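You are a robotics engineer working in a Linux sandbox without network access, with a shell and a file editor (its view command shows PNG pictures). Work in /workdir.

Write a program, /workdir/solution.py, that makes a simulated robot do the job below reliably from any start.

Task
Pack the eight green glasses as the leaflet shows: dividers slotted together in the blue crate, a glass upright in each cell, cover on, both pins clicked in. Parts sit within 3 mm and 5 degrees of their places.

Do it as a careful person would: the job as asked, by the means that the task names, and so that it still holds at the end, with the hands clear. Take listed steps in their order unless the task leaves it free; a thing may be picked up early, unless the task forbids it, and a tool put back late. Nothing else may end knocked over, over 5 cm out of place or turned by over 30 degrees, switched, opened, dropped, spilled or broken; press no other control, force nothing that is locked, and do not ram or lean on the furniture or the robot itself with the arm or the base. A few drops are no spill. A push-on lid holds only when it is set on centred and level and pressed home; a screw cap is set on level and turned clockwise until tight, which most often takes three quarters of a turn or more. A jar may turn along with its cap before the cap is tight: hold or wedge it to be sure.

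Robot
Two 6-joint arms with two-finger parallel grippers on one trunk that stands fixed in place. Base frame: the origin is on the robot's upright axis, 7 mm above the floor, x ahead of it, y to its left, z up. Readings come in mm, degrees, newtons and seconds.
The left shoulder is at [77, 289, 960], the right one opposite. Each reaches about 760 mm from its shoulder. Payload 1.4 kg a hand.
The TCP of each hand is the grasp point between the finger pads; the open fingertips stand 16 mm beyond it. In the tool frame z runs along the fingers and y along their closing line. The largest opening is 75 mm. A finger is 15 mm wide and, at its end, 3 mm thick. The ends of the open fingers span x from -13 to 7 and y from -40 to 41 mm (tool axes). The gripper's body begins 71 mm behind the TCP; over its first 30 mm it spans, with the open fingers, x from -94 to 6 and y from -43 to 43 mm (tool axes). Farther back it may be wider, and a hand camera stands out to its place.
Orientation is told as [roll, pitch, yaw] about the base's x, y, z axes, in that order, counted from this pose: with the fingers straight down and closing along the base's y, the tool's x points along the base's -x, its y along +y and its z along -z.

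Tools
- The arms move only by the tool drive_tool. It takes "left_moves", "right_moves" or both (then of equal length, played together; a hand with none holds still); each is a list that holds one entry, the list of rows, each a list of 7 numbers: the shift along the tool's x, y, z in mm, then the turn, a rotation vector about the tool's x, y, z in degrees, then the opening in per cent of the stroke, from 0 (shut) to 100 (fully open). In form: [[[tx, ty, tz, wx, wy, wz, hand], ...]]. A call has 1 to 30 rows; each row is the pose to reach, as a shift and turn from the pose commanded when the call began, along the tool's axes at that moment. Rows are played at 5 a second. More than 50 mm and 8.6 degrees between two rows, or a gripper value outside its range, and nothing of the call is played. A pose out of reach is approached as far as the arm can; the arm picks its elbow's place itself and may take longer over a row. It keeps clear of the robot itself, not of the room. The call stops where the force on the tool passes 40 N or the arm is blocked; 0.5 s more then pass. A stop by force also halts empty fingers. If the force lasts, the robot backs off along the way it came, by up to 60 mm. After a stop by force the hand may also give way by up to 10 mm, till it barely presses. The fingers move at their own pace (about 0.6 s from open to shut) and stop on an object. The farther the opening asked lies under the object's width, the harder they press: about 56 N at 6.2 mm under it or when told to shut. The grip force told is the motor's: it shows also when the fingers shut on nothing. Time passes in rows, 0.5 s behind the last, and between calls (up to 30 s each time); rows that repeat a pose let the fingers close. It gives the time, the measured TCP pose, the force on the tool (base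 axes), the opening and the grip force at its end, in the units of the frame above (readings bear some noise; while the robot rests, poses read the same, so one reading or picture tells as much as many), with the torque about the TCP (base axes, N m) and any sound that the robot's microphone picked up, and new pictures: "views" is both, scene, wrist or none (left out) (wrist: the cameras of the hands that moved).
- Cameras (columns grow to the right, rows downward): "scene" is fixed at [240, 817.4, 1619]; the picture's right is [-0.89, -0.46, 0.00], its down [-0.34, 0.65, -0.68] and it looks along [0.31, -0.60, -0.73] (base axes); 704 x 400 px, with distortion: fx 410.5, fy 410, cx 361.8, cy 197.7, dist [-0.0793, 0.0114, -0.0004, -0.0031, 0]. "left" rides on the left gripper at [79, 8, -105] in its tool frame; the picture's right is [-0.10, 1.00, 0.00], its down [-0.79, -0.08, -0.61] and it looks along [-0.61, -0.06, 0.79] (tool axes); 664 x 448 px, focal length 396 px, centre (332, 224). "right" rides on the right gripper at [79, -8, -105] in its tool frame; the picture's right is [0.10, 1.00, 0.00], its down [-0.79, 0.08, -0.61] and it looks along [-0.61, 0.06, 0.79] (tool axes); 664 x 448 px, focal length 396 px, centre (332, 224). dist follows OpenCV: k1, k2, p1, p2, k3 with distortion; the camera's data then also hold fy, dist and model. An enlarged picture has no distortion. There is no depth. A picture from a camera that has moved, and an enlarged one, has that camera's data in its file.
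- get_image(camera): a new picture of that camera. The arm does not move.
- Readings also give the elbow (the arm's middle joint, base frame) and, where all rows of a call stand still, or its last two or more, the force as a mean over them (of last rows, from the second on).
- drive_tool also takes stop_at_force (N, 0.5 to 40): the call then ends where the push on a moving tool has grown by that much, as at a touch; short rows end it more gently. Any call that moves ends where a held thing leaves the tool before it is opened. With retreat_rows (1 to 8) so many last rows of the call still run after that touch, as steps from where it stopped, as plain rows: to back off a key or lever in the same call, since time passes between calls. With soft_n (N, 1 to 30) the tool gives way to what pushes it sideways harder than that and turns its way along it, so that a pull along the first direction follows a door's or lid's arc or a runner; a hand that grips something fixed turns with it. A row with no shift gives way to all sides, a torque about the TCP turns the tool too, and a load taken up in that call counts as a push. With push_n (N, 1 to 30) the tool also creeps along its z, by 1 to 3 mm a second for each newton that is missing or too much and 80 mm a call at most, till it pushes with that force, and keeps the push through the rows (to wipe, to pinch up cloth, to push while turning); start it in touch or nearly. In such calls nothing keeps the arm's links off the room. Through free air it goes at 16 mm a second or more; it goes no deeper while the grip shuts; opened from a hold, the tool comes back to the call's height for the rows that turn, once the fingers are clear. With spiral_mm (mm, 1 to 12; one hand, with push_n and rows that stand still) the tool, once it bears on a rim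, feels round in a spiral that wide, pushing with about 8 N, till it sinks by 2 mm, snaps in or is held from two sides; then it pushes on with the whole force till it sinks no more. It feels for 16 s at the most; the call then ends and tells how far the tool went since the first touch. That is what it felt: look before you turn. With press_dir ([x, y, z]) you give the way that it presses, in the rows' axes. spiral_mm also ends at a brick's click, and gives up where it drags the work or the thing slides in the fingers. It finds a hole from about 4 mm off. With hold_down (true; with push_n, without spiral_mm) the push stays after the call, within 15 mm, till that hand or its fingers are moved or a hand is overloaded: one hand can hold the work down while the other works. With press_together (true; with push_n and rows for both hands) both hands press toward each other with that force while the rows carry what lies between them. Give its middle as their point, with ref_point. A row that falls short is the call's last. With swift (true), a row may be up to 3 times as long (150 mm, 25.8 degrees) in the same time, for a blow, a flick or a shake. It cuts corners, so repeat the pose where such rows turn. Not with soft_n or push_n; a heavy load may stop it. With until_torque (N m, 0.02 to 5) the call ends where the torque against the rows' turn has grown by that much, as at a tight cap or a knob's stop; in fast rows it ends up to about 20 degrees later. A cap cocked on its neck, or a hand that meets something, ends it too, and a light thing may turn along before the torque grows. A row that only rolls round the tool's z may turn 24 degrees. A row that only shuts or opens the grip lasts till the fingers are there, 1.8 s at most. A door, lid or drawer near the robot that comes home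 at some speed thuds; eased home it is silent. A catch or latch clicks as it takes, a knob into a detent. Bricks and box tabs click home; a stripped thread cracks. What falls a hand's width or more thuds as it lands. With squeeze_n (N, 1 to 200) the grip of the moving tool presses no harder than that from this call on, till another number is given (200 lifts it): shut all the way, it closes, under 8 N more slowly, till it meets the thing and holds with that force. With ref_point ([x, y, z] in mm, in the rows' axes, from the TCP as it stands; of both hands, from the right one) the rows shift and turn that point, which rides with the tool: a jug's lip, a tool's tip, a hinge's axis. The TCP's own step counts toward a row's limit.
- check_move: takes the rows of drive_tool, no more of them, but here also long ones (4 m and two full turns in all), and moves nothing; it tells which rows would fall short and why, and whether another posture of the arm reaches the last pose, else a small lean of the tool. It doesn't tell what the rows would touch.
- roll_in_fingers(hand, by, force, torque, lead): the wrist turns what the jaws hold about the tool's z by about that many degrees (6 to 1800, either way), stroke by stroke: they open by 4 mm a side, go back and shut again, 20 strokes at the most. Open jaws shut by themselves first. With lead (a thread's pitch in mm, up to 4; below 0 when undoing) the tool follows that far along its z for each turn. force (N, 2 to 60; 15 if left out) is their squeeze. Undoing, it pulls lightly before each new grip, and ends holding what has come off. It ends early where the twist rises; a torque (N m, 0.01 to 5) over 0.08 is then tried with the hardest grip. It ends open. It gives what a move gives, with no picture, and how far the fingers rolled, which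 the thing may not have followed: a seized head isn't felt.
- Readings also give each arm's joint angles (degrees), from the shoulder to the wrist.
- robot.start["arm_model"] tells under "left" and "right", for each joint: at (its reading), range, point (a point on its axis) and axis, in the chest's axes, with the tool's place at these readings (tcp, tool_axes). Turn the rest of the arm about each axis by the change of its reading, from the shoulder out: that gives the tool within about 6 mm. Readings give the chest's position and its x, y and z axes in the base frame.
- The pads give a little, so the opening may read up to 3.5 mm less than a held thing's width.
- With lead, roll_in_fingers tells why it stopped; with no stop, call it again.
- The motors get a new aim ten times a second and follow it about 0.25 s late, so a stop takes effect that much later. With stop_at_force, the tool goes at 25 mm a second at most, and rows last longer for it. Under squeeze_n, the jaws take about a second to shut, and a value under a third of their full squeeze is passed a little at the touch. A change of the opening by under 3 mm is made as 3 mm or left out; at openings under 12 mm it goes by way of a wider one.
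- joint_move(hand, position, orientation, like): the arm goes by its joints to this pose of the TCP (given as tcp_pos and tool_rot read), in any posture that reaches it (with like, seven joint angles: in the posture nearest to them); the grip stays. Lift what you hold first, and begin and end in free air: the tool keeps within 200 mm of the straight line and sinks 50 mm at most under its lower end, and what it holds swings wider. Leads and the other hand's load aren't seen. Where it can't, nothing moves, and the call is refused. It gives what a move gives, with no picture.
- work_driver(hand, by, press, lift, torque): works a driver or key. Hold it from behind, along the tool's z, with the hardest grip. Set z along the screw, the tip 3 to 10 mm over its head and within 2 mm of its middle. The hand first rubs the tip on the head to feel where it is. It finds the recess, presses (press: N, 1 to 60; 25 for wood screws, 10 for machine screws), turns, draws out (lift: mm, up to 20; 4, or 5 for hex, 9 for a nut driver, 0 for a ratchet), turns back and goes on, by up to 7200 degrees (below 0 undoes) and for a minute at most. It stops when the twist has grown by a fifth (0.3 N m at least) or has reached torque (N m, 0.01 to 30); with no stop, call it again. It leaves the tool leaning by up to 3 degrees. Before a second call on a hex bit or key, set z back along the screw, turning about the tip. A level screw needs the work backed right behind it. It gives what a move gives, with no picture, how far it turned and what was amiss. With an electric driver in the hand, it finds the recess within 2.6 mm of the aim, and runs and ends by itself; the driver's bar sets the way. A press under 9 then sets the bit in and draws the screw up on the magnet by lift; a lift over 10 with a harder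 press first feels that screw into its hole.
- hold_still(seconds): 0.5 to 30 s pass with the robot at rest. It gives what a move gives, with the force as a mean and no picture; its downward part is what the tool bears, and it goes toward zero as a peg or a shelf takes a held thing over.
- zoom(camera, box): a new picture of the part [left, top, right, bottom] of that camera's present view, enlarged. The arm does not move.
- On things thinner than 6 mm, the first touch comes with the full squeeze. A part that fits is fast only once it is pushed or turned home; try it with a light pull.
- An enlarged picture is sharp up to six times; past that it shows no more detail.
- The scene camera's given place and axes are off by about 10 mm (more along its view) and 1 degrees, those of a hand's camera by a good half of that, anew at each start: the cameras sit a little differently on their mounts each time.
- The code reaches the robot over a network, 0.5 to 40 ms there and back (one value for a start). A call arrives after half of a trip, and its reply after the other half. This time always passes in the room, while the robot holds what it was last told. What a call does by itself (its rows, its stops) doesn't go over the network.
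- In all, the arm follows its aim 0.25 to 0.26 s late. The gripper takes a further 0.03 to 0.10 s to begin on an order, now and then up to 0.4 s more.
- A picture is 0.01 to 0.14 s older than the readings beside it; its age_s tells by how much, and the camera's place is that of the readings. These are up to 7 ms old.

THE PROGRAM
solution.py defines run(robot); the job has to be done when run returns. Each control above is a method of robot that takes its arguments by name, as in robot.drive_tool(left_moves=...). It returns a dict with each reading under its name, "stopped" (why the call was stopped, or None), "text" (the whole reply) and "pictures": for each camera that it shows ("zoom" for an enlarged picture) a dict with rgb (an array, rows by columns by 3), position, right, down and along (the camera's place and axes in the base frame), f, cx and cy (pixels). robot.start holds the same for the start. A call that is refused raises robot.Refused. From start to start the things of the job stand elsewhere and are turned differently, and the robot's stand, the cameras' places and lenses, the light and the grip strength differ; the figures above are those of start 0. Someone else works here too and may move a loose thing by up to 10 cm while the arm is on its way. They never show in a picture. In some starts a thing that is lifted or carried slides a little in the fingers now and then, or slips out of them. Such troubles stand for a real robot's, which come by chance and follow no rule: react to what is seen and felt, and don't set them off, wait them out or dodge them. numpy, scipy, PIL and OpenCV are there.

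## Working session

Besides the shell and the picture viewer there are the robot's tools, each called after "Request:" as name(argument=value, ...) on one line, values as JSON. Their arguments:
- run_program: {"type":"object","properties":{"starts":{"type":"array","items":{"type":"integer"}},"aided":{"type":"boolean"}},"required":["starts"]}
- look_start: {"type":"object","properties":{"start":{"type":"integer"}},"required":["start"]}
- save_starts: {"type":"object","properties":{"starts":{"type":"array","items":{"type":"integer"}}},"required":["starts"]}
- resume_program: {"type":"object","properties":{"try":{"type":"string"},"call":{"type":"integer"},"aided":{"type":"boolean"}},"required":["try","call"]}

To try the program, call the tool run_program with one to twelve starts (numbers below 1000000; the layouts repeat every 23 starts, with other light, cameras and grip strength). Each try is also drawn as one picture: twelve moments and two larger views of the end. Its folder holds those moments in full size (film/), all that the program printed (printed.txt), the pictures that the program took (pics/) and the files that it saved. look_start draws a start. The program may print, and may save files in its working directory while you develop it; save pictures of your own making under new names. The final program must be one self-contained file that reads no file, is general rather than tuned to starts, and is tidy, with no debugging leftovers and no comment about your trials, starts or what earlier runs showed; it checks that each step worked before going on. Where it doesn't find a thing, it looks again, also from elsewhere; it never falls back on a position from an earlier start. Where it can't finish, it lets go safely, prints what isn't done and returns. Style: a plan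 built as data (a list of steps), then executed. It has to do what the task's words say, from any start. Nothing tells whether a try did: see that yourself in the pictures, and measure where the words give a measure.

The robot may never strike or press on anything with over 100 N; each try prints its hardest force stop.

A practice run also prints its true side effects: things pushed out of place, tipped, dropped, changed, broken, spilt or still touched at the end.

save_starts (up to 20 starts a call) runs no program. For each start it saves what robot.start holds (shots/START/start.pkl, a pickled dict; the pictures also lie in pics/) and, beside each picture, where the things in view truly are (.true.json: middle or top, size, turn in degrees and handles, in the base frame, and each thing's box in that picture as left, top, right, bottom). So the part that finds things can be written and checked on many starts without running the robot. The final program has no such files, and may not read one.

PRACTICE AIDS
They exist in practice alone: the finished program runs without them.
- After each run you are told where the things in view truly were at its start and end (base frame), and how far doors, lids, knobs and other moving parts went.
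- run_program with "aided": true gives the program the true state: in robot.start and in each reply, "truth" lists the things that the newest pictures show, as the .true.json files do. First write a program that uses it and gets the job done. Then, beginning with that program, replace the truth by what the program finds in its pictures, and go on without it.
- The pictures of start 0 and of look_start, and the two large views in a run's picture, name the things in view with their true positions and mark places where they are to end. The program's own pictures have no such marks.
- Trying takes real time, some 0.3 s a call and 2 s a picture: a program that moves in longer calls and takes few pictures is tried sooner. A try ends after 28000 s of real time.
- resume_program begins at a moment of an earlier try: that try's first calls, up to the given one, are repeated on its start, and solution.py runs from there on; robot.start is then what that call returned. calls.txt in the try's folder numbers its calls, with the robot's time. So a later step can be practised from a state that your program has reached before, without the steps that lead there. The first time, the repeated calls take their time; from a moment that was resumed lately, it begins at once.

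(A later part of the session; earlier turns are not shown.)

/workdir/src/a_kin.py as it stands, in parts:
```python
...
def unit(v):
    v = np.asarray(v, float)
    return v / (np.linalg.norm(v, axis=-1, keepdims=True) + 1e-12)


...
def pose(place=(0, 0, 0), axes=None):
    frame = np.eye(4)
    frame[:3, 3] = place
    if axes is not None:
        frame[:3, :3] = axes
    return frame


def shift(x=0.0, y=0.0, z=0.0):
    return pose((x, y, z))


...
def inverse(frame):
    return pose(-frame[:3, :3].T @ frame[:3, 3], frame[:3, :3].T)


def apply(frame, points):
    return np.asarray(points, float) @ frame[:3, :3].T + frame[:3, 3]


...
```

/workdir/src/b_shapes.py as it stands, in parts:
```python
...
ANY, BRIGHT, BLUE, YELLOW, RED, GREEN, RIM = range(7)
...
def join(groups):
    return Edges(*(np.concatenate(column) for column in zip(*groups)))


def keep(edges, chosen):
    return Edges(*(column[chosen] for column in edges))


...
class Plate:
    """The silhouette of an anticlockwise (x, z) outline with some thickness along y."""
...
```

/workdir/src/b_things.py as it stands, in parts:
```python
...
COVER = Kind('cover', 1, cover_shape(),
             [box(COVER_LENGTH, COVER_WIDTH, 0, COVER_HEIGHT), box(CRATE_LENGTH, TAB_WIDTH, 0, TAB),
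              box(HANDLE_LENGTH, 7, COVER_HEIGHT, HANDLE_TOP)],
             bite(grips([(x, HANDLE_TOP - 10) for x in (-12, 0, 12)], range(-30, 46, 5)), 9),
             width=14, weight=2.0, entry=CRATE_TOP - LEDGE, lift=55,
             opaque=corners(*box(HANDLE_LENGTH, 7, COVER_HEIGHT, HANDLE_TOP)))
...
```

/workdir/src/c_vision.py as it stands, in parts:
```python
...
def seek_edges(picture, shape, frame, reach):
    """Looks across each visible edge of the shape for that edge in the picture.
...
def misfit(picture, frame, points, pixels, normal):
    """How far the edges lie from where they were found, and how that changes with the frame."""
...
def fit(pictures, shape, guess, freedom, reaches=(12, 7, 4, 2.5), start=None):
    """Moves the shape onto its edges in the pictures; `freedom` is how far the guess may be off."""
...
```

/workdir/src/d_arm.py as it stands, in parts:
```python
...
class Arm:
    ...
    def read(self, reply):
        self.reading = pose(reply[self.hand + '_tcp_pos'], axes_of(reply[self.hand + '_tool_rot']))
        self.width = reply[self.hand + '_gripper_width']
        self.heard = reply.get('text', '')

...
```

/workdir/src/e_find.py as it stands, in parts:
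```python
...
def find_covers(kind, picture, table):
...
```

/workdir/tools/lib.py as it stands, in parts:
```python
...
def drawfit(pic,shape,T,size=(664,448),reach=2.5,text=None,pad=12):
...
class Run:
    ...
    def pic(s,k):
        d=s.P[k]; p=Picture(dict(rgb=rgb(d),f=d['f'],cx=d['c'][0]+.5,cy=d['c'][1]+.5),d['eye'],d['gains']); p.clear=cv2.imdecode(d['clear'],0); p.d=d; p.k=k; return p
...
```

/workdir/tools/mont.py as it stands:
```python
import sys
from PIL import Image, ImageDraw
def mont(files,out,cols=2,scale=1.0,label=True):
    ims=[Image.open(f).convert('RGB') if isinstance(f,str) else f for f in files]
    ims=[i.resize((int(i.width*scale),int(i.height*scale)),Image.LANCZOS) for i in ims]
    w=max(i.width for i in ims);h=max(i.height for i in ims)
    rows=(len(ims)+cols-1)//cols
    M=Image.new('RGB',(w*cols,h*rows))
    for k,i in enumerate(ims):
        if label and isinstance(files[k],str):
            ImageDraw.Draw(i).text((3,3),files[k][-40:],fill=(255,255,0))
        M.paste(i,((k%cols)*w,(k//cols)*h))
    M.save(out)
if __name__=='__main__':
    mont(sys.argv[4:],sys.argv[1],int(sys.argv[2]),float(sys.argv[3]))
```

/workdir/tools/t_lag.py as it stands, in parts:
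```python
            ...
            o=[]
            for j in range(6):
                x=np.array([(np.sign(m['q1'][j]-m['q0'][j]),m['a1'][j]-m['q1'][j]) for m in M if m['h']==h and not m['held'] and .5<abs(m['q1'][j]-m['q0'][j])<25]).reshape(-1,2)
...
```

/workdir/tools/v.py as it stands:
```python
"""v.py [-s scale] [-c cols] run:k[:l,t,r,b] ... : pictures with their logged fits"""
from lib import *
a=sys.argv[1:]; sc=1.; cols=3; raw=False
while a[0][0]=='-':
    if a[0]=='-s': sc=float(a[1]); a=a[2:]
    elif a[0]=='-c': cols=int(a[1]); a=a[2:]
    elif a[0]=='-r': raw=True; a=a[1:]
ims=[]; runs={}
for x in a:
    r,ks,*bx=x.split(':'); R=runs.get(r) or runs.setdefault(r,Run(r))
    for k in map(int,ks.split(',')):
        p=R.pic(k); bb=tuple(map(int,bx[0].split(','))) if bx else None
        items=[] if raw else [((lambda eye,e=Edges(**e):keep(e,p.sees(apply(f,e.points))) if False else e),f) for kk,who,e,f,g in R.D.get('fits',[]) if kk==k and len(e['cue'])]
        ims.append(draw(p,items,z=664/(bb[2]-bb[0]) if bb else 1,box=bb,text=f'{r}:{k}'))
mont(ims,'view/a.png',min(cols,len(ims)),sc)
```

Request:
run_program(starts=[0,1,2,3,4,5,6,7,8,9], aided=true)

```text
start 0: the program ran to its end; ended at 22 s after 88 calls; force stops 0; side effects: none; picture: runs/017_start0/film.png
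truly, at the start (base frame, mm): blue glass crate middle [490.0, 68.0, 756.0], turned -131.0 degrees; long divider middle [476.0, 429.0, 761.0], turned 8.0 degrees; short divider middle [544.0, 481.0, 761.0], turned 8.0 degrees; short divider middle [396.0, 460.0, 761.0], turned 8.0 degrees; short divider middle [464.0, 512.0, 761.0], turned 8.0 degrees; green dessert glass middle [651.0, -152.0, 774.0], turned 30.0 degrees; green dessert glass middle [649.0, -260.0, 774.0], turned -79.0 degrees; green dessert glass middle [643.0, -326.0, 774.0], turned 13.0 degrees; green dessert glass middle [571.0, -164.0, 774.0], turned -126.0 degrees; green dessert glass middle [571.0, -296.0, 774.0], turned -165.0 degrees; green dessert glass middle [441.0, -192.0, 774.0], turned 98.0 degrees; green dessert glass middle [431.0, -327.0, 774.0], turned 120.0 degrees; green dessert glass middle [492.0, -291.0, 774.0], turned -79.0 degrees; clear crate cover middle [489.0, 334.0, 773.0], turned 8.0 degrees; red locking pin middle [497.0, -341.0, 751.0], turned 116.0 degrees; red locking pin middle [568.0, -346.0, 751.0], turned 95.0 degrees
truly, at the end (base frame, mm): blue glass crate middle [490.0, 68.0, 756.0], turned -131.0 degrees; long divider middle [476.0, 429.0, 761.0], turned 8.0 degrees; short divider middle [544.0, 481.0, 761.0], turned 8.0 degrees; short divider middle [396.0, 460.0, 761.0], turned 8.0 degrees; short divider middle [464.0, 512.0, 761.0], turned 8.0 degrees; green dessert glass middle [651.0, -152.0, 774.0], turned 30.0 degrees; green dessert glass middle [649.0, -260.0, 774.0], turned -79.0 degrees; green dessert glass middle [643.0, -326.0, 774.0], turned 13.0 degrees; green dessert glass middle [571.0, -164.0, 774.0], turned -126.0 degrees; green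 dessert glass middle [571.0, -296.0, 774.0], turned -165.0 degrees; green dessert glass middle [441.0, -192.0, 774.0], turned 98.0 degrees; green dessert glass middle [431.0, -327.0, 774.0], turned 120.0 degrees; green dessert glass middle [492.0, -291.0, 774.0], turned -79.0 degrees; clear crate cover middle [489.0, 334.0, 773.0], turned 8.0 degrees; divider board middle [480.0, 399.0, 743.0], turned -82.0 degrees

start 1: the program ran to its end; ended at 12 s after 7 calls; force stops 0; side effects: none; picture: runs/017_start1/film.png
truly, at the start (base frame, mm): blue glass crate middle [477.0, -85.0, 755.0], turned 0.0 degrees; long divider middle [543.0, 263.0, 760.0], turned -7.0 degrees; short divider middle [622.0, 296.0, 760.0], turned -7.0 degrees; short divider middle [473.0, 313.0, 760.0], turned -7.0 degrees; short divider middle [553.0, 346.0, 760.0], turned -7.0 degrees; green dessert glass middle [560.0, -362.0, 773.0], turned -97.0 degrees; green dessert glass middle [584.0, -269.0, 765.0], turned 145.0 degrees; green dessert glass middle [536.0, -539.0, 773.0], turned 131.0 degrees; green dessert glass middle [461.0, -257.0, 765.0], turned 115.0 degrees; green dessert glass middle [482.0, -379.0, 773.0], turned -119.0 degrees; green dessert glass middle [451.0, -517.0, 773.0], turned -2.0 degrees; green dessert glass middle [401.0, -343.0, 773.0], turned -97.0 degrees; green dessert glass middle [392.0, -423.0, 773.0], turned -97.0 degrees; clear crate cover middle [517.0, 118.0, 773.0], turned 5.0 degrees; red locking pin middle [316.0, -344.0, 744.0], turned 169.0 degrees; red locking pin middle [276.0, -366.0, 742.0], turned 137.0 degrees
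truly, at the end (base frame, mm): blue glass crate middle [477.0, -85.0, 755.0], turned 0.0 degrees; long divider middle [543.0, 263.0, 760.0], turned -7.0 degrees; short divider middle [622.0, 296.0, 760.0], turned -7.0 degrees; short divider middle [473.0, 313.0, 760.0], turned -7.0 degrees; short divider middle [553.0, 346.0, 760.0], turned -7.0 degrees; green dessert glass middle [560.0, -362.0, 773.0], turned -97.0 degrees; green dessert glass middle [584.0, -269.0, 765.0], turned 145.0 degrees; green dessert glass middle [536.0, -539.0, 773.0], turned 131.0 degrees; green dessert glass middle [461.0, -257.0, 765.0], turned 115.0 degrees; green dessert glass middle [482.0, -379.0, 773.0], turned -119.0 degrees; green dessert glass middle [451.0, -517.0, 773.0], turned -2.0 degrees; green dessert glass middle [401.0, -343.0, 773.0], turned -97.0 degrees; green dessert glass middle [392.0, -423.0, 773.0], turned -97.0 degrees; clear crate cover middle [517.0, 118.0, 773.0], turned 5.0 degrees; red locking pin middle [316.0, -344.0, 744.0], turned 169.0 degrees; red locking pin middle [276.0, -366.0, 742.0], turned 137.0 degrees

start 2: the program ran to its end; ended at 11 s after 7 calls; force stops 0; side effects: none; picture: runs/017_start2/film.png
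truly, at the start (base frame, mm): blue glass crate middle [444.0, 17.0, 768.0], turned 1.0 degrees; long divider middle [444.0, 423.0, 773.0], turned 7.0 degrees; short divider middle [514.0, 473.0, 773.0], turned 7.0 degrees; short divider middle [365.0, 456.0, 773.0], turned 7.0 degrees; short divider middle [435.0, 507.0, 773.0], turned 7.0 degrees; green dessert glass middle [516.0, -111.0, 778.0], turned -133.0 degrees; green dessert glass middle [584.0, -268.0, 786.0], turned -84.0 degrees; green dessert glass middle [629.0, -361.0, 786.0], turned 2.0 degrees; green dessert glass middle [501.0, -216.0, 786.0], turned -134.0 degrees; green dessert glass middle [517.0, -316.0, 786.0], turned 140.0 degrees; green dessert glass middle [343.0, -309.0, 783.0], turned -1.0 degrees; green dessert glass middle [386.0, -186.0, 786.0], turned 122.0 degrees; green dessert glass middle [425.0, -285.0, 786.0], turned -84.0 degrees; clear crate cover middle [455.0, 328.0, 786.0], turned 7.0 degrees; red locking pin middle [521.0, -380.0, 763.0], turned 12.0 degrees; red locking pin middle [441.0, -391.0, 763.0], turned -132.0 degrees
truly, at the end (base frame, mm): blue glass crate middle [444.0, 17.0, 768.0], turned 1.0 degrees; long divider middle [444.0, 423.0, 773.0], turned 7.0 degrees; short divider middle [514.0, 473.0, 773.0], turned 7.0 degrees; short divider middle [365.0, 456.0, 773.0], turned 7.0 degrees; short divider middle [435.0, 507.0, 773.0], turned 7.0 degrees; green dessert glass middle [516.0, -111.0, 778.0], turned -133.0 degrees; green dessert glass middle [584.0, -268.0, 786.0], turned -84.0 degrees; green dessert glass middle [629.0, -361.0, 786.0], turned 2.0 degrees; green dessert glass middle [501.0, -216.0, 786.0], turned -134.0 degrees; green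 dessert glass middle [517.0, -316.0, 786.0], turned 140.0 degrees; green dessert glass middle [343.0, -309.0, 783.0], turned -1.0 degrees; green dessert glass middle [386.0, -186.0, 786.0], turned 122.0 degrees; green dessert glass middle [425.0, -285.0, 786.0], turned -84.0 degrees; clear crate cover middle [455.0, 328.0, 786.0], turned 7.0 degrees; red locking pin middle [521.0, -380.0, 763.0], turned 12.0 degrees; red locking pin middle [441.0, -391.0, 763.0], turned -132.0 degrees

start 3: the program ran to its end; ended at 11 s after 7 calls; force stops 0; side effects: none; picture: runs/017_start3/film.png
truly, at the start (base frame, mm): blue glass crate middle [387.0, 21.0, 766.0], turned 82.0 degrees; long divider middle [383.0, 391.0, 771.0], turned 7.0 degrees; short divider middle [453.0, 442.0, 771.0], turned 7.0 degrees; short divider middle [304.0, 425.0, 771.0], turned 7.0 degrees; short divider middle [374.0, 475.0, 771.0], turned 7.0 degrees; green dessert glass middle [551.0, -202.0, 784.0], turned -85.0 degrees; green dessert glass middle [576.0, -270.0, 784.0], turned 175.0 degrees; green dessert glass middle [619.0, -353.0, 780.0], turned -62.0 degrees; green dessert glass middle [471.0, -209.0, 784.0], turned -85.0 degrees; green dessert glass middle [477.0, -288.0, 784.0], turned -85.0 degrees; green dessert glass middle [484.0, -368.0, 784.0], turned -85.0 degrees; green dessert glass middle [391.0, -215.0, 784.0], turned -85.0 degrees; green dessert glass middle [358.0, -302.0, 784.0], turned -29.0 degrees; clear crate cover middle [394.0, 296.0, 783.0], turned 7.0 degrees; red locking pin middle [550.0, -349.0, 760.0], turned 12.0 degrees; red locking pin middle [348.0, -406.0, 760.0], turned -136.0 degrees
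truly, at the end (base frame, mm): blue glass crate middle [387.0, 21.0, 766.0], turned 82.0 degrees; long divider middle [383.0, 391.0, 771.0], turned 7.0 degrees; short divider middle [453.0, 442.0, 771.0], turned 7.0 degrees; short divider middle [304.0, 425.0, 771.0], turned 7.0 degrees; short divider middle [374.0, 475.0, 771.0], turned 7.0 degrees; green dessert glass middle [551.0, -202.0, 784.0], turned -85.0 degrees; green dessert glass middle [576.0, -270.0, 784.0], turned 175.0 degrees; green dessert glass middle [619.0, -353.0, 780.0], turned -62.0 degrees; green dessert glass middle [471.0, -209.0, 784.0], turned -85.0 degrees; green dessert glass middle [477.0, -288.0, 784.0], turned -85.0 degrees; green dessert glass middle [484.0, -368.0, 784.0], turned -85.0 degrees; green dessert glass middle [391.0, -215.0, 784.0], turned -85.0 degrees; green dessert glass middle [358.0, -302.0, 784.0], turned -29.0 degrees; clear crate cover middle [394.0, 296.0, 783.0], turned 7.0 degrees; red locking pin middle [550.0, -349.0, 760.0], turned 12.0 degrees; red locking pin middle [348.0, -406.0, 760.0], turned -136.0 degrees

start 4: the program ran to its end; ended at 12 s after 7 calls; force stops 0; side effects: none; picture: runs/017_start4/film.png
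truly, at the start (base frame, mm): blue glass crate middle [397.0, 205.0, 762.0], turned 55.0 degrees; long divider middle [308.0, 545.0, 767.0], turned 14.0 degrees; short divider middle [370.0, 605.0, 767.0], turned 14.0 degrees; short divider middle [225.0, 568.0, 767.0], turned 14.0 degrees; short divider middle [287.0, 627.0, 767.0], turned 14.0 degrees; green dessert glass middle [562.0, -17.0, 780.0], turned -76.0 degrees; green dessert glass middle [582.0, -95.0, 780.0], turned -76.0 degrees; green dessert glass middle [632.0, -188.0, 780.0], turned 104.0 degrees; green dessert glass middle [482.0, 15.0, 777.0], turned -3.0 degrees; green dessert glass middle [504.0, -115.0, 780.0], turned -76.0 degrees; green dessert glass middle [524.0, -192.0, 780.0], turned -76.0 degrees; green dessert glass middle [327.0, -90.0, 776.0], turned -179.0 degrees; green dessert glass middle [385.0, -152.0, 780.0], turned -79.0 degrees; clear crate cover middle [332.0, 452.0, 779.0], turned 14.0 degrees; red locking pin middle [466.0, -207.0, 769.0], turned -76.0 degrees; red locking pin middle [405.0, -69.0, 756.0], turned 91.0 degrees
truly, at the end (base frame, mm): blue glass crate middle [397.0, 205.0, 762.0], turned 55.0 degrees; long divider middle [308.0, 545.0, 767.0], turned 14.0 degrees; short divider middle [370.0, 605.0, 767.0], turned 14.0 degrees; short divider middle [225.0, 568.0, 767.0], turned 14.0 degrees; short divider middle [287.0, 627.0, 767.0], turned 14.0 degrees; green dessert glass middle [562.0, -17.0, 780.0], turned -76.0 degrees; green dessert glass middle [582.0, -95.0, 780.0], turned -76.0 degrees; green dessert glass middle [632.0, -188.0, 780.0], turned 104.0 degrees; green dessert glass middle [482.0, 15.0, 777.0], turned -3.0 degrees; green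 dessert glass middle [504.0, -115.0, 780.0], turned -76.0 degrees; green dessert glass middle [524.0, -192.0, 780.0], turned -76.0 degrees; green dessert glass middle [327.0, -90.0, 776.0], turned -179.0 degrees; green dessert glass middle [385.0, -152.0, 780.0], turned -79.0 degrees; clear crate cover middle [332.0, 452.0, 779.0], turned 14.0 degrees; red locking pin middle [466.0, -207.0, 769.0], turned -76.0 degrees; red locking pin middle [405.0, -69.0, 756.0], turned 91.0 degrees

start 5: the program ran to its end; ended at 10 s after 7 calls; force stops 0; side effects: none; picture: runs/017_start5/film.png
truly, at the start (base frame, mm): blue glass crate middle [432.0, -42.0, 757.0], turned -179.0 degrees; long divider middle [445.0, 365.0, 762.0], turned -4.0 degrees; short divider middle [523.0, 402.0, 762.0], turned -4.0 degrees; short divider middle [373.0, 411.0, 762.0], turned -4.0 degrees; short divider middle [450.0, 448.0, 762.0], turned -4.0 degrees; green dessert glass middle [511.0, -257.0, 775.0], turned -92.0 degrees; green dessert glass middle [523.0, -323.0, 775.0], turned -93.0 degrees; green dessert glass middle [530.0, -423.0, 775.0], turned -69.0 degrees; green dessert glass middle [521.0, -182.0, 767.0], turned -33.0 degrees; green dessert glass middle [380.0, -335.0, 775.0], turned -144.0 degrees; green dessert glass middle [426.0, -414.0, 775.0], turned -92.0 degrees; green dessert glass middle [329.0, -223.0, 775.0], turned 68.0 degrees; green dessert glass middle [264.0, -332.0, 772.0], turned 174.0 degrees; clear crate cover middle [439.0, 269.0, 774.0], turned -4.0 degrees; red locking pin middle [366.0, -412.0, 764.0], turned -92.0 degrees; red locking pin middle [306.0, -410.0, 764.0], turned -92.0 degrees
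truly, at the end (base frame, mm): blue glass crate middle [432.0, -42.0, 757.0], turned -179.0 degrees; long divider middle [445.0, 365.0, 762.0], turned -4.0 degrees; short divider middle [523.0, 402.0, 762.0], turned -4.0 degrees; short divider middle [373.0, 411.0, 762.0], turned -4.0 degrees; short divider middle [450.0, 448.0, 762.0], turned -4.0 degrees; green dessert glass middle [511.0, -257.0, 775.0], turned -92.0 degrees; green dessert glass middle [523.0, -323.0, 775.0], turned -93.0 degrees; green dessert glass middle [530.0, -423.0, 775.0], turned -69.0 degrees; green dessert glass middle [521.0, -182.0, 767.0], turned -33.0 degrees; green dessert glass middle [380.0, -335.0, 775.0], turned -144.0 degrees; green dessert glass middle [426.0, -414.0, 775.0], turned -92.0 degrees; green dessert glass middle [329.0, -223.0, 775.0], turned 68.0 degrees; green dessert glass middle [264.0, -332.0, 772.0], turned 174.0 degrees; clear crate cover middle [439.0, 269.0, 774.0], turned -4.0 degrees; red locking pin middle [366.0, -412.0, 764.0], turned -92.0 degrees; red locking pin middle [306.0, -410.0, 764.0], turned -92.0 degrees

start 6: the program ran to its end; ended at 12 s after 7 calls; force stops 0; side effects: none; picture: runs/017_start6/film.png
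truly, at the start (base frame, mm): blue glass crate middle [488.0, 59.0, 754.0], turned 176.0 degrees; long divider middle [562.0, 354.0, 759.0], turned -9.0 degrees; short divider middle [643.0, 384.0, 759.0], turned -9.0 degrees; short divider middle [494.0, 407.0, 759.0], turned -9.0 degrees; short divider middle [575.0, 437.0, 759.0], turned -9.0 degrees; green dessert glass middle [513.0, -258.0, 772.0], turned -103.0 degrees; green dessert glass middle [495.0, -336.0, 772.0], turned -103.0 degrees; green dessert glass middle [529.0, -424.0, 770.0], turned -90.0 degrees; green dessert glass middle [459.0, -181.0, 768.0], turned 174.0 degrees; green dessert glass middle [417.0, -319.0, 772.0], turned -103.0 degrees; green dessert glass middle [407.0, -409.0, 772.0], turned -80.0 degrees; green dessert glass middle [374.0, -203.0, 772.0], turned -100.0 degrees; green dessert glass middle [271.0, -225.0, 770.0], turned -52.0 degrees; clear crate cover middle [547.0, 259.0, 772.0], turned -9.0 degrees; red locking pin middle [277.0, -336.0, 749.0], turned -107.0 degrees; red locking pin middle [343.0, -284.0, 749.0], turned -40.0 degrees
truly, at the end (base frame, mm): blue glass crate middle [488.0, 59.0, 754.0], turned 176.0 degrees; long divider middle [562.0, 354.0, 759.0], turned -9.0 degrees; short divider middle [643.0, 384.0, 759.0], turned -9.0 degrees; short divider middle [494.0, 407.0, 759.0], turned -9.0 degrees; short divider middle [575.0, 437.0, 759.0], turned -9.0 degrees; green dessert glass middle [513.0, -258.0, 772.0], turned -103.0 degrees; green dessert glass middle [495.0, -336.0, 772.0], turned -103.0 degrees; green dessert glass middle [529.0, -424.0, 770.0], turned -90.0 degrees; green dessert glass middle [459.0, -181.0, 768.0], turned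 174.0 degrees; green dessert glass middle [417.0, -319.0, 772.0], turned -103.0 degrees; green dessert glass middle [407.0, -409.0, 772.0], turned -80.0 degrees; green dessert glass middle [374.0, -203.0, 772.0], turned -100.0 degrees; green dessert glass middle [271.0, -225.0, 770.0], turned -52.0 degrees; clear crate cover middle [547.0, 259.0, 772.0], turned -9.0 degrees; red locking pin middle [277.0, -336.0, 749.0], turned -107.0 degrees; red locking pin middle [343.0, -284.0, 749.0], turned -40.0 degrees

start 7: the program ran to its end; ended at 11 s after 7 calls; force stops 0; side effects: none; picture: runs/017_start7/film.png
truly, at the start (base frame, mm): blue glass crate middle [469.0, 109.0, 754.0], turned 6.0 degrees; long divider middle [420.0, 432.0, 759.0], turned 5.0 degrees; short divider middle [491.0, 481.0, 759.0], turned 5.0 degrees; short divider middle [342.0, 467.0, 759.0], turned 5.0 degrees; short divider middle [413.0, 516.0, 759.0], turned 5.0 degrees; green dessert glass middle [569.0, -84.0, 764.0], turned 140.0 degrees; green dessert glass middle [595.0, -243.0, 772.0], turned -78.0 degrees; green dessert glass middle [650.0, -317.0, 772.0], turned 155.0 degrees; green dessert glass middle [451.0, -81.0, 764.0], turned 82.0 degrees; green dessert glass middle [524.0, -229.0, 772.0], turned 13.0 degrees; green dessert glass middle [508.0, -336.0, 772.0], turned 175.0 degrees; green dessert glass middle [422.0, -197.0, 772.0], turned -78.0 degrees; green dessert glass middle [439.0, -276.0, 772.0], turned -78.0 degrees; clear crate cover middle [429.0, 336.0, 772.0], turned 5.0 degrees; red locking pin middle [363.0, -235.0, 749.0], turned 115.0 degrees; red locking pin middle [444.0, -325.0, 749.0], turned 17.0 degrees
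truly, at the end (base frame, mm): blue glass crate middle [469.0, 109.0, 754.0], turned 6.0 degrees; long divider middle [420.0, 432.0, 759.0], turned 5.0 degrees; short divider middle [491.0, 481.0, 759.0], turned 5.0 degrees; short divider middle [342.0, 467.0, 759.0], turned 5.0 degrees; short divider middle [413.0, 516.0, 759.0], turned 5.0 degrees; green dessert glass middle [569.0, -84.0, 764.0], turned 140.0 degrees; green dessert glass middle [595.0, -243.0, 772.0], turned -78.0 degrees; green dessert glass middle [650.0, -317.0, 772.0], turned 155.0 degrees; green dessert glass middle [451.0, -81.0, 764.0], turned 82.0 degrees; green dessert glass middle [524.0, -229.0, 772.0], turned 13.0 degrees; green dessert glass middle [508.0, -336.0, 772.0], turned 175.0 degrees; green dessert glass middle [422.0, -197.0, 772.0], turned -78.0 degrees; green dessert glass middle [439.0, -276.0, 772.0], turned -78.0 degrees; clear crate cover middle [429.0, 336.0, 772.0], turned 5.0 degrees; red locking pin middle [363.0, -235.0, 749.0], turned 115.0 degrees; red locking pin middle [444.0, -325.0, 749.0], turned 17.0 degrees

start 8: the program ran to its end; ended at 12 s after 7 calls; force stops 0; side effects: none; picture: runs/017_start8/film.png
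truly, at the start (base frame, mm): blue glass crate middle [398.0, 163.0, 763.0], turned 7.0 degrees; long divider middle [318.0, 538.0, 768.0], turned 11.0 degrees; short divider middle [383.0, 594.0, 768.0], turned 11.0 degrees; short divider middle [236.0, 565.0, 768.0], turned 11.0 degrees; short divider middle [302.0, 621.0, 768.0], turned 11.0 degrees; green dessert glass middle [554.0, -34.0, 782.0], turned -75.0 degrees; green dessert glass middle [574.0, -111.0, 782.0], turned -75.0 degrees; green dessert glass middle [563.0, -222.0, 782.0], turned 131.0 degrees; green dessert glass middle [476.0, -54.0, 782.0], turned -75.0 degrees; green dessert glass middle [497.0, -131.0, 782.0], turned -75.0 degrees; green dessert glass middle [427.0, -146.0, 782.0], turned -39.0 degrees; green dessert glass middle [399.0, -74.0, 782.0], turned -75.0 degrees; green dessert glass middle [333.0, -150.0, 779.0], turned -106.0 degrees; clear crate cover middle [337.0, 444.0, 781.0], turned 11.0 degrees; red locking pin middle [496.0, -237.0, 758.0], turned -58.0 degrees; red locking pin middle [323.0, -80.0, 756.0], turned -140.0 degrees
truly, at the end (base frame, mm): blue glass crate middle [398.0, 163.0, 763.0], turned 7.0 degrees; long divider middle [318.0, 538.0, 768.0], turned 11.0 degrees; short divider middle [383.0, 594.0, 768.0], turned 11.0 degrees; short divider middle [236.0, 565.0, 768.0], turned 11.0 degrees; short divider middle [302.0, 621.0, 768.0], turned 11.0 degrees; green dessert glass middle [554.0, -34.0, 782.0], turned -75.0 degrees; green dessert glass middle [574.0, -111.0, 782.0], turned -75.0 degrees; green dessert glass middle [563.0, -222.0, 782.0], turned 131.0 degrees; green dessert glass middle [476.0, -54.0, 782.0], turned -75.0 degrees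; green dessert glass middle [497.0, -131.0, 782.0], turned -75.0 degrees; green dessert glass middle [427.0, -146.0, 782.0], turned -39.0 degrees; green dessert glass middle [399.0, -74.0, 782.0], turned -75.0 degrees; green dessert glass middle [333.0, -150.0, 779.0], turned -106.0 degrees; clear crate cover middle [337.0, 444.0, 781.0], turned 11.0 degrees; red locking pin middle [496.0, -237.0, 758.0], turned -58.0 degrees; red locking pin middle [323.0, -80.0, 756.0], turned -140.0 degrees

start 9: the program ran to its end; ended at 10 s after 7 calls; force stops 0; side effects: none; picture: runs/017_start9/film.png
truly, at the start (base frame, mm): blue glass crate middle [417.0, -93.0, 770.0], turned -143.0 degrees; long divider middle [504.0, 255.0, 775.0], turned -14.0 degrees; short divider middle [587.0, 278.0, 775.0], turned -14.0 degrees; short divider middle [441.0, 314.0, 775.0], turned -14.0 degrees; short divider middle [524.0, 337.0, 775.0], turned -14.0 degrees; green dessert glass middle [480.0, -365.0, 788.0], turned -106.0 degrees; green dessert glass middle [458.0, -442.0, 788.0], turned -106.0 degrees; green dessert glass middle [436.0, -519.0, 788.0], turned -106.0 degrees; green dessert glass middle [352.0, -334.0, 788.0], turned -34.0 degrees; green dessert glass middle [381.0, -420.0, 788.0], turned -106.0 degrees; green dessert glass middle [376.0, -490.0, 788.0], turned -103.0 degrees; green dessert glass middle [234.0, -397.0, 788.0], turned 160.0 degrees; green dessert glass middle [298.0, -444.0, 788.0], turned -179.0 degrees; clear crate cover middle [481.0, 162.0, 787.0], turned -14.0 degrees; red locking pin middle [155.0, -497.0, 757.0], turned -154.0 degrees; red locking pin middle [285.0, -320.0, 765.0], turned 0.0 degrees
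truly, at the end (base frame, mm): blue glass crate middle [417.0, -93.0, 770.0], turned -143.0 degrees; long divider middle [504.0, 255.0, 775.0], turned -14.0 degrees; short divider middle [587.0, 278.0, 775.0], turned -14.0 degrees; short divider middle [441.0, 314.0, 775.0], turned -14.0 degrees; short divider middle [524.0, 337.0, 775.0], turned -14.0 degrees; green dessert glass middle [480.0, -365.0, 788.0], turned -106.0 degrees; green dessert glass middle [458.0, -442.0, 788.0], turned -106.0 degrees; green dessert glass middle [436.0, -519.0, 788.0], turned -106.0 degrees; green dessert glass middle [352.0, -334.0, 788.0], turned -34.0 degrees; green dessert glass middle [381.0, -420.0, 788.0], turned -106.0 degrees; green dessert glass middle [376.0, -490.0, 788.0], turned -103.0 degrees; green dessert glass middle [234.0, -397.0, 788.0], turned 160.0 degrees; green dessert glass middle [298.0, -444.0, 788.0], turned -179.0 degrees; clear crate cover middle [481.0, 162.0, 787.0], turned -14.0 degrees; red locking pin middle [155.0, -497.0, 757.0], turned -154.0 degrees; red locking pin middle [285.0, -320.0, 765.0], turned 0.0 degrees
```

```bash
cd /workdir && cut -c1-260 runs/017_start0/out.txt; python3 tools/v.py -s 0.62 -c 4 -r $(for s in 0 1 2 3 4 5 6 7 8 9; do echo $s:0:60,0,604,300; done)
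```

```text
[7 14s p0] [([497.0, -341.0, 751.0], 87), ([568.0, -346.0, 751.0], 87)]
[18 20s p0] [60, 45, 62, 50, 70] [ 594.  -400.8  876. ] 0:ok 30:ok 45:ok 55:ok 60:ok 65:ok 70:ok 75:ok 80:ok 85:short
[28 20s p0] [30, 90, 55, 0, 0] [ 431.3 -300.   874.9] 0:ok 30:ok 45:ok 55:ok 60:ok 65:ok 70:ok 75:ok 80:ok 85:ok
[38 20s p0] [0, 120, 55, 0, 0] [ 299.3 -300.   910.2] 0:ok 30:ok 45:ok 55:ok 60:ok 65:ok 70:ok 75:ok 80:ok 85:ok
[48 20s p0] [70, 40, 65, 0, 0] [ 555.9 -300.   779.7] 0:ok 30:ok 45:ok 55:ok 60:ok 65:ok 70:ok 75:BODY 80:BODY 85:BODY
[58 20s p0] [45, 80, 50, -50, 0] [ 473.7 -172.6  871.3] 0:ok 30:ok 45:ok 55:ok 60:ok 65:BODY 70:BODY 75:BODY 80:BODY 85:BODY
[68 20s p0] [20, 140, 15, 0, 0] [ 287.6 -300.   755.2] 0:ok 30:ok 45:BODY 55:BODY 60:BODY 65:BODY 70:BODY 75:BODY 80:BODY 85:BODY
[78 20s p0] [0, 150, 25, 0, 0] [ 231.6 -300.   798.6] 0:ok 30:ok 45:BODY 55:BODY 60:BODY 65:BODY 70:BODY 75:BODY 80:BODY 85:BODY
[88 20s p0] [30, 150, -30, 0, 0] [ 354.  -300.   713.5] 0:ok 30:ok 45:BODY 55:BODY 60:BODY 65:BODY 70:BODY 75:BODY 80:BODY 85:BODY
[88 20s p0] right hand would fall short: row 3 (row 3: the arm would meet the robot's body; short by 213.0 mm and 38.0 degrees; no clear posture reaches the last pose from here)
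[88 20s p0] cpu 0
```

View /workdir/view/a.png

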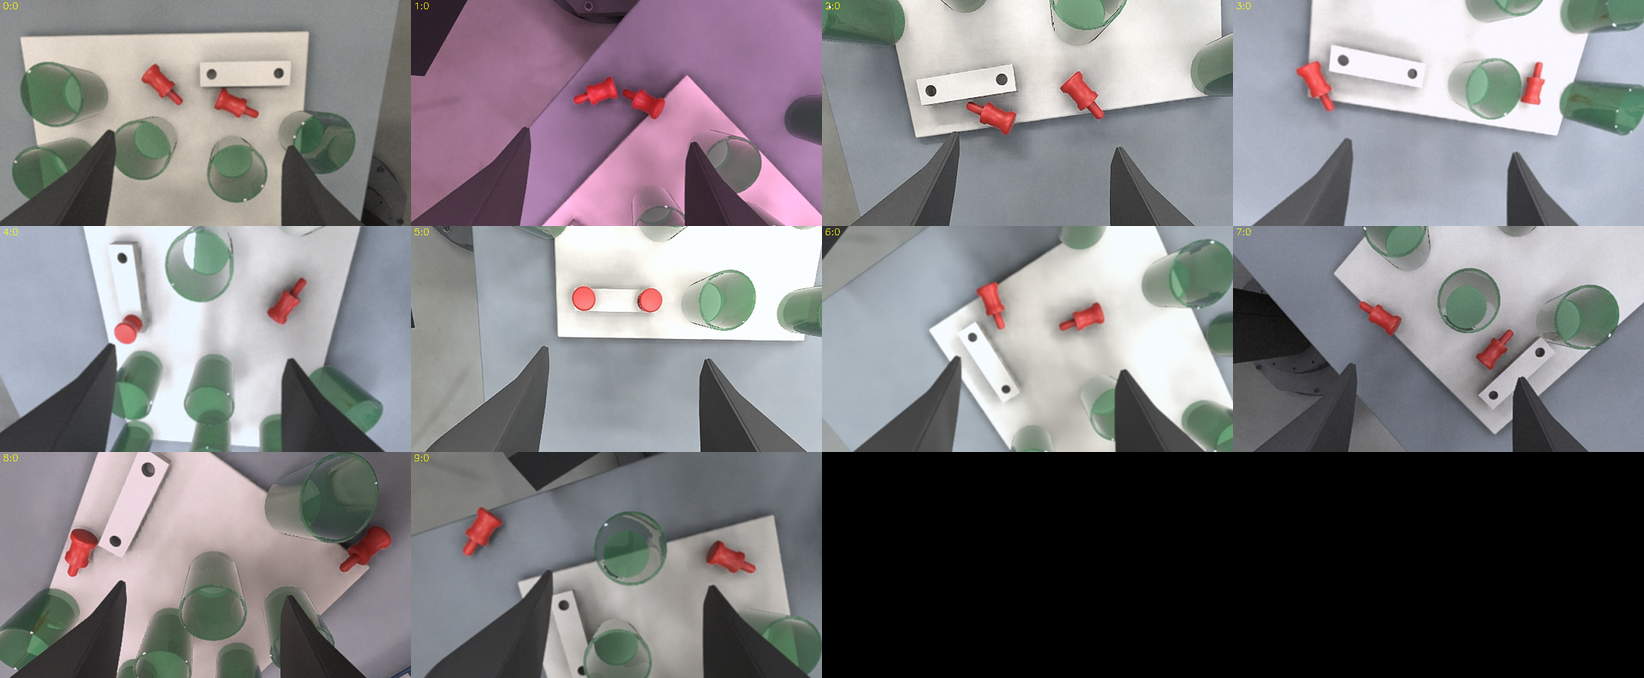

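```bash
cd /workdir && grep -A22 "CARRY cover" runs/016_start10/out.txt | cut -c1-130; python3 tools/v.py -s 0.8 -c 3 runs/016_start10:119,120,121,122,123,124
```

```text
[438 598s p118] CARRY cover 1 call 438 cpu 21
[441 607s p119] TAKE left cover [408.4 280.2 778.4] tilt 0 lean 15 cost 0.8 grip 25
[443 611s p120]   fit see_thing 0.73 120 [-1.7  0.6 -1.1  0.   0.   0. ]
[447 615s p121]   fit see_thing 0.56 77 [-0.2  1.  -0.2  0.1 -0.   0.1]
[451 619s p122]   fit see_held 0.70 76 [0.1 0.1 0.6 0.1 0.1 0. ]
[451 619s p122] take -> width 13.8 lag [ 0.1 -0.8 -0.6 -0.   0.  -0.1]
[453 623s p123]   fit see_held 0.57 63 [ 0.3  0.1  0.2 -0.   0.  -0.1]
[453 623s p123]   fit see_crate 0.58 111 [-0.3 -0.6 -0.8 -0.2 -0.  -0. ]
[457 627s p124]   fit see_held 0.62 69 [ 0.1 -0.  -0.  -0.   0.   0. ]
[457 627s p124]   fit see_crate 0.42 73 [-0.5  0.4  0.7  0.   0.  -0. ]
[463 632s p124] entered 8.956748505447969
[465 633s p125]   fit see_held 0.65 72 [-0.2 -0.   0.   0.  -0.   0.1]
[465 633s p125]   fit see_crate 0.44 75 [-0.2 -0.1 -0.2 -0.   0.   0. ]
[472 639s p125] entered 9.310688865841499
[474 640s p126]   fit see_held 0.65 72 [ 1.1  0.3 -0.2  0.2  0.1 -0.1]
[474 640s p126]   fit see_crate 0.40 67 [ 0.4 -1.5  0.8 -0.   0.1  0.1]
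[480 645s p126] entered 6.136385298991854
[482 646s p127]   fit see_held 0.69 77 [ 0.9  0.1 -0.4  0.2  0.6 -0. ]
[482 646s p127]   fit see_crate 0.43 75 [ 0.2  1.5 -0.7  0.  -0.  -0.1]
[485 650s p127] entered 9.158043812011336
[487 650s p128]   fit see_held 0.60 67 [ 0.5  0.1 -0.1  0.1  0.2 -0. ]
[487 650s p128]   fit see_crate 0.42 73 [-0.  -0.6  0.3  0.   0.   0.1]
[492 655s p128] entered 8.315066572976846
```

View /workdir/view/a.png

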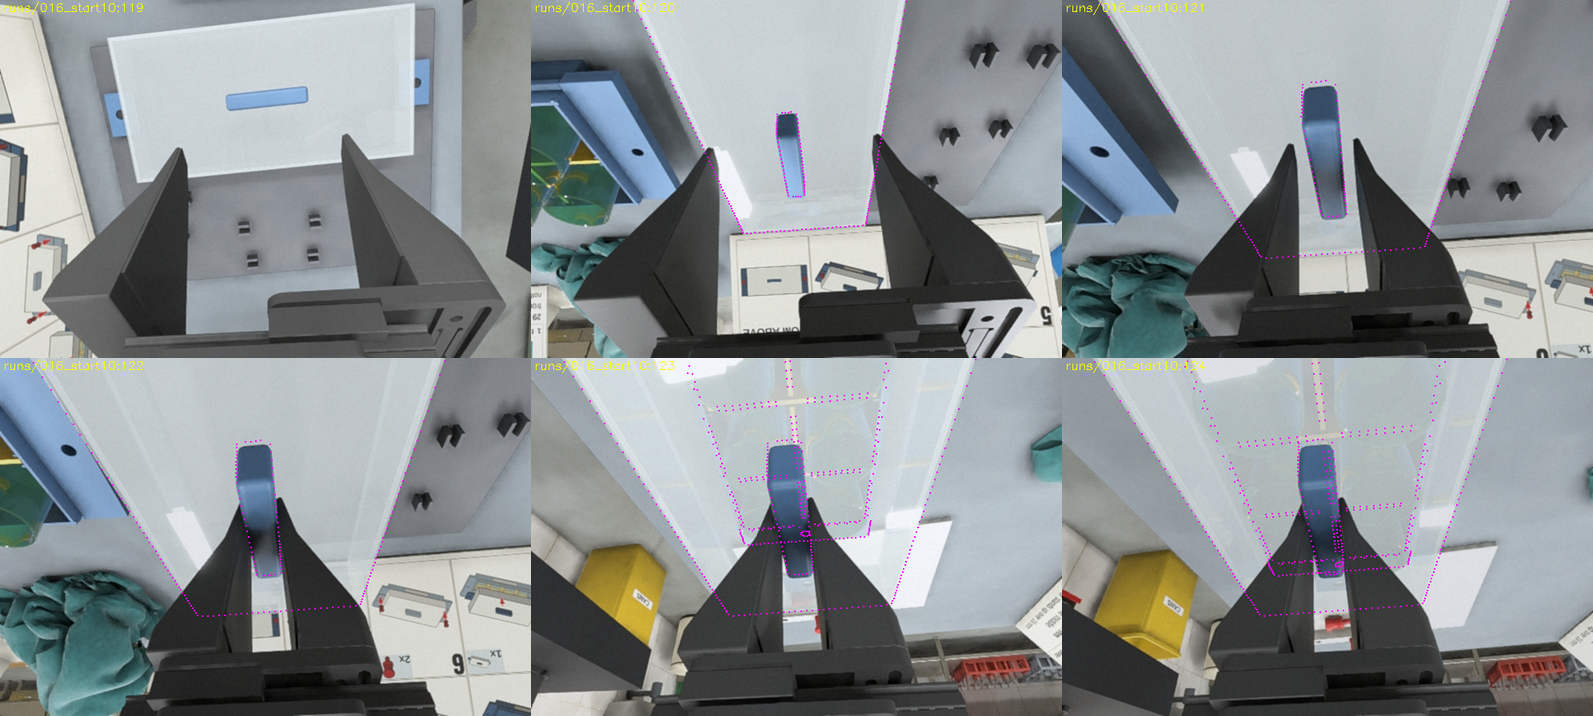

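```bash
cd /workdir && cat > tools/q.py <<'E'
from lib import *
def rounded(shape,r):
    def f(eye):
        e=shape(eye); out=unit(np.cross(e.along,eye-e.points)); out*=-np.sign((out*e.side).sum(1))[:,None]
        return e._replace(points=e.points+r*out,side=-out)
    return f
full=COVER.shape
def body(eye): e=full(eye); return keep(e,e.cue!=BLUE)
def handle(L,lo,hi,h,r): 
    P=Plate([(r-L,lo+r),(L-r,lo+r),(L-r,hi-r),(r-L,hi-r)],h-r,BLUE); return rounded(P,r)
data=[]
for s in (0,10,12,2,3,14):
    R=Run(f'runs/016_start{s}')
    for k in range(24,40):
        p=R.pic(k)
        if p.d['hand']!='left': continue
        tb=np.median([f[2,3] for kk,who,e,f,g in R.D['fits'] if who=='see_crate'])
        for f in find_covers(COVER,p,tb):
            if f.share>.7: data.append((s,k,p,f.frame))
    for kk,who,e,f,g in R.D['fits']:
        if who=='see_thing' and BLUE in e['cue']:
            data.append((s,kk,R.pic(kk),f@pose(-COVER.middle)))
            if len([d for d in data if d[0]==s and d[1]>100])==1: data.append((s,kk-1,R.pic(kk-1),g@pose(-COVER.middle)))
        if who=='see_held' and BLUE in e['cue'] and kk%3==0: data.append((s,kk,R.pic(kk),f@R.P[kk]['hold']))
print(len(data),[(d[0],d[1]) for d in data])
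x=np.array([35,44.7,64.7,7,2.5])
from scipy.optimize import least_squares
for it in range(4):
    H=handle(*x); S=lambda eye:join([body(eye),H(eye)])
    data=[(s,k,p,fit([p],S,f,(3,3,3,1,1,1),(8,5,3,2.5)).frame) for s,k,p,f in data]
    A=np.diag([1,1,1,1,1.])*.3; b=np.zeros(5); sh=[]
    for s,k,p,f in data:
        eye=apply(inverse(f),p.eye[:3,3]); pts,pix,nor,cue,n=seek_edges(p,S,f,4); er,J=misfit(p,f,pts,pix,nor); sh.append((abs(er[cue==BLUE])<1).mean())
        q=pts-[0,0,(x[1]+x[2])/2]; half=np.array([x[0],x[3],(x[2]-x[1])/2])-x[4]; o=q-np.clip(q,-half,half); o=unit(o)*(cue==BLUE)[:,None]
        g=(J[:,:3]*o).sum(1); D=np.c_[abs(o[:,0]),np.minimum(o[:,2],0),np.maximum(o[:,2],0),abs(o[:,1]),(1-abs(o).sum(1))]*g[:,None]
        w=1/(1+(er/1.3)**2)**2; J=np.c_[J,cue==BRIGHT,cue==BLUE]; F=np.c_[D,J]; M=F.T*w@F+np.diag([0]*5+[.3]*3+[2]*3+[16,16]); v=F.T*w@er
        K=M[:5,5:]@np.linalg.inv(M[5:,5:]); A+=M[:5,:5]-K@M[5:,:5]; b+=v[:5]-K@v[5:]
    x+=np.linalg.solve(A,b); print(x,np.mean(sh))
H=handle(*x); S=lambda eye:join([body(eye),H(eye)])
mont([drawfit(p,H,f,size=(330,330),text=f'{s}:{k}') for s,k,p,f in data if k>100][:15],'view/a.png',5,.9)
E
python3 tools/q.py
```

```text
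35 [(0, 24), (0, 27), (0, 28), (0, 30), (0, 127), (0, 126), (0, 128), (0, 129), (10, 25), (10, 26), (10, 28), (10, 36), (10, 38), (10, 120), (10, 119), (10, 121), (10, 123), (10, 126), (12, 25), (12, 27), (12, 28), (12, 29), (12, 30), (12, 125), (12, 124), (12, 126), (12, 129), (2, 24), (2, 27), (2, 28), (2, 29), (3, 25), (3, 26), (3, 36), (3, 38)]
[34.91 43.77 64.37  7.01  2.09] 0.6770740347489531
[34.91 43.19 64.34  7.07  2.26] 0.7646560561255814
[34.94 42.76 64.35  7.13  2.46] 0.8012362950654972
[35.01 42.41 64.4   7.19  2.71] 0.8225366454311441
numpy/_core/fromnumeric.py:3860: RuntimeWarning: Mean of empty slice.
  return _methods._mean(a, axis=axis, dtype=dtype,
numpy/_core/_methods.py:144: RuntimeWarning: invalid value encountered in scalar divide
  ret = ret.dtype.type(ret / rcount)
```

View /workdir/view/a.png

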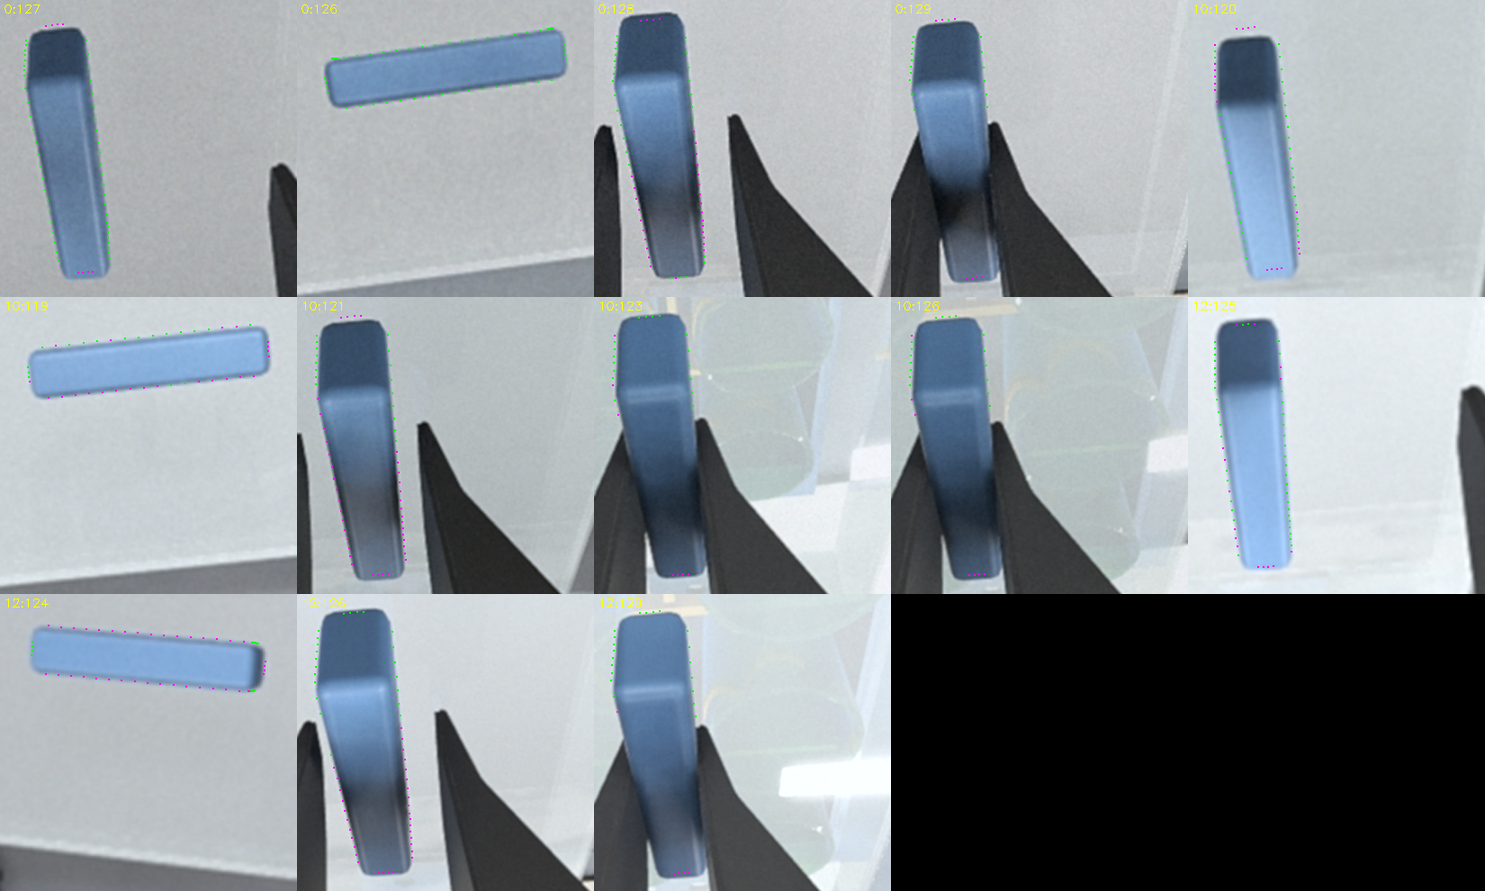

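```bash
cd /workdir && python3 - <<'E'
import re
s=open('tools/q.py').read()
s=s.replace("P=Plate([(r-L,lo+r),(L-r,lo+r),(L-r,hi-r),(r-L,hi-r)],h-r,BLUE); return rounded(P,r)",
"P=Plate([(r-L,lo+r),(L-r,lo+r),(L-r,hi-r),(r-L,hi-r)],h-r,BLUE); c=abs(P.edges.along[:,1])>.9; idx=np.r_[np.arange(len(c)),np.flatnonzero(c),np.flatnonzero(c)]; P.edges=keep(P.edges,idx); P.faces=P.faces[idx]; return rounded(P,r)\nCUE_WEIGHTS[BLUE]=[-.75,-.55,-.2,0]")
s=s.replace("fit([p],S,f,(3,3,3,1,1,1),(8,5,3,2.5)).frame","max((fit([p],S,f@shift(dx),(3,3,3,1,1,1),(8,5,3,2.5)) for dx in (0,-4,4)),key=lambda f:f.count).frame").replace("range(4)","range(6)").replace("[35,44.7,64.7,7,2.5]","[35,41,64.7,7,2.]")
open('tools/q.py','w').write(s)
E
python3 tools/q.py 2>/dev/null | tail -6
```

```text
[34.87 41.76 65.72  6.95  2.9 ] 0.9536463981205568
[34.84 42.06 66.07  6.97  3.11] 1.0
[34.82 42.21 66.2   6.97  3.13] 1.0
[34.82 42.28 66.26  6.97  3.13] 1.0
[34.81 42.31 66.29  6.97  3.12] 1.0
[34.81 42.33 66.3   6.97  3.11] 1.0
```

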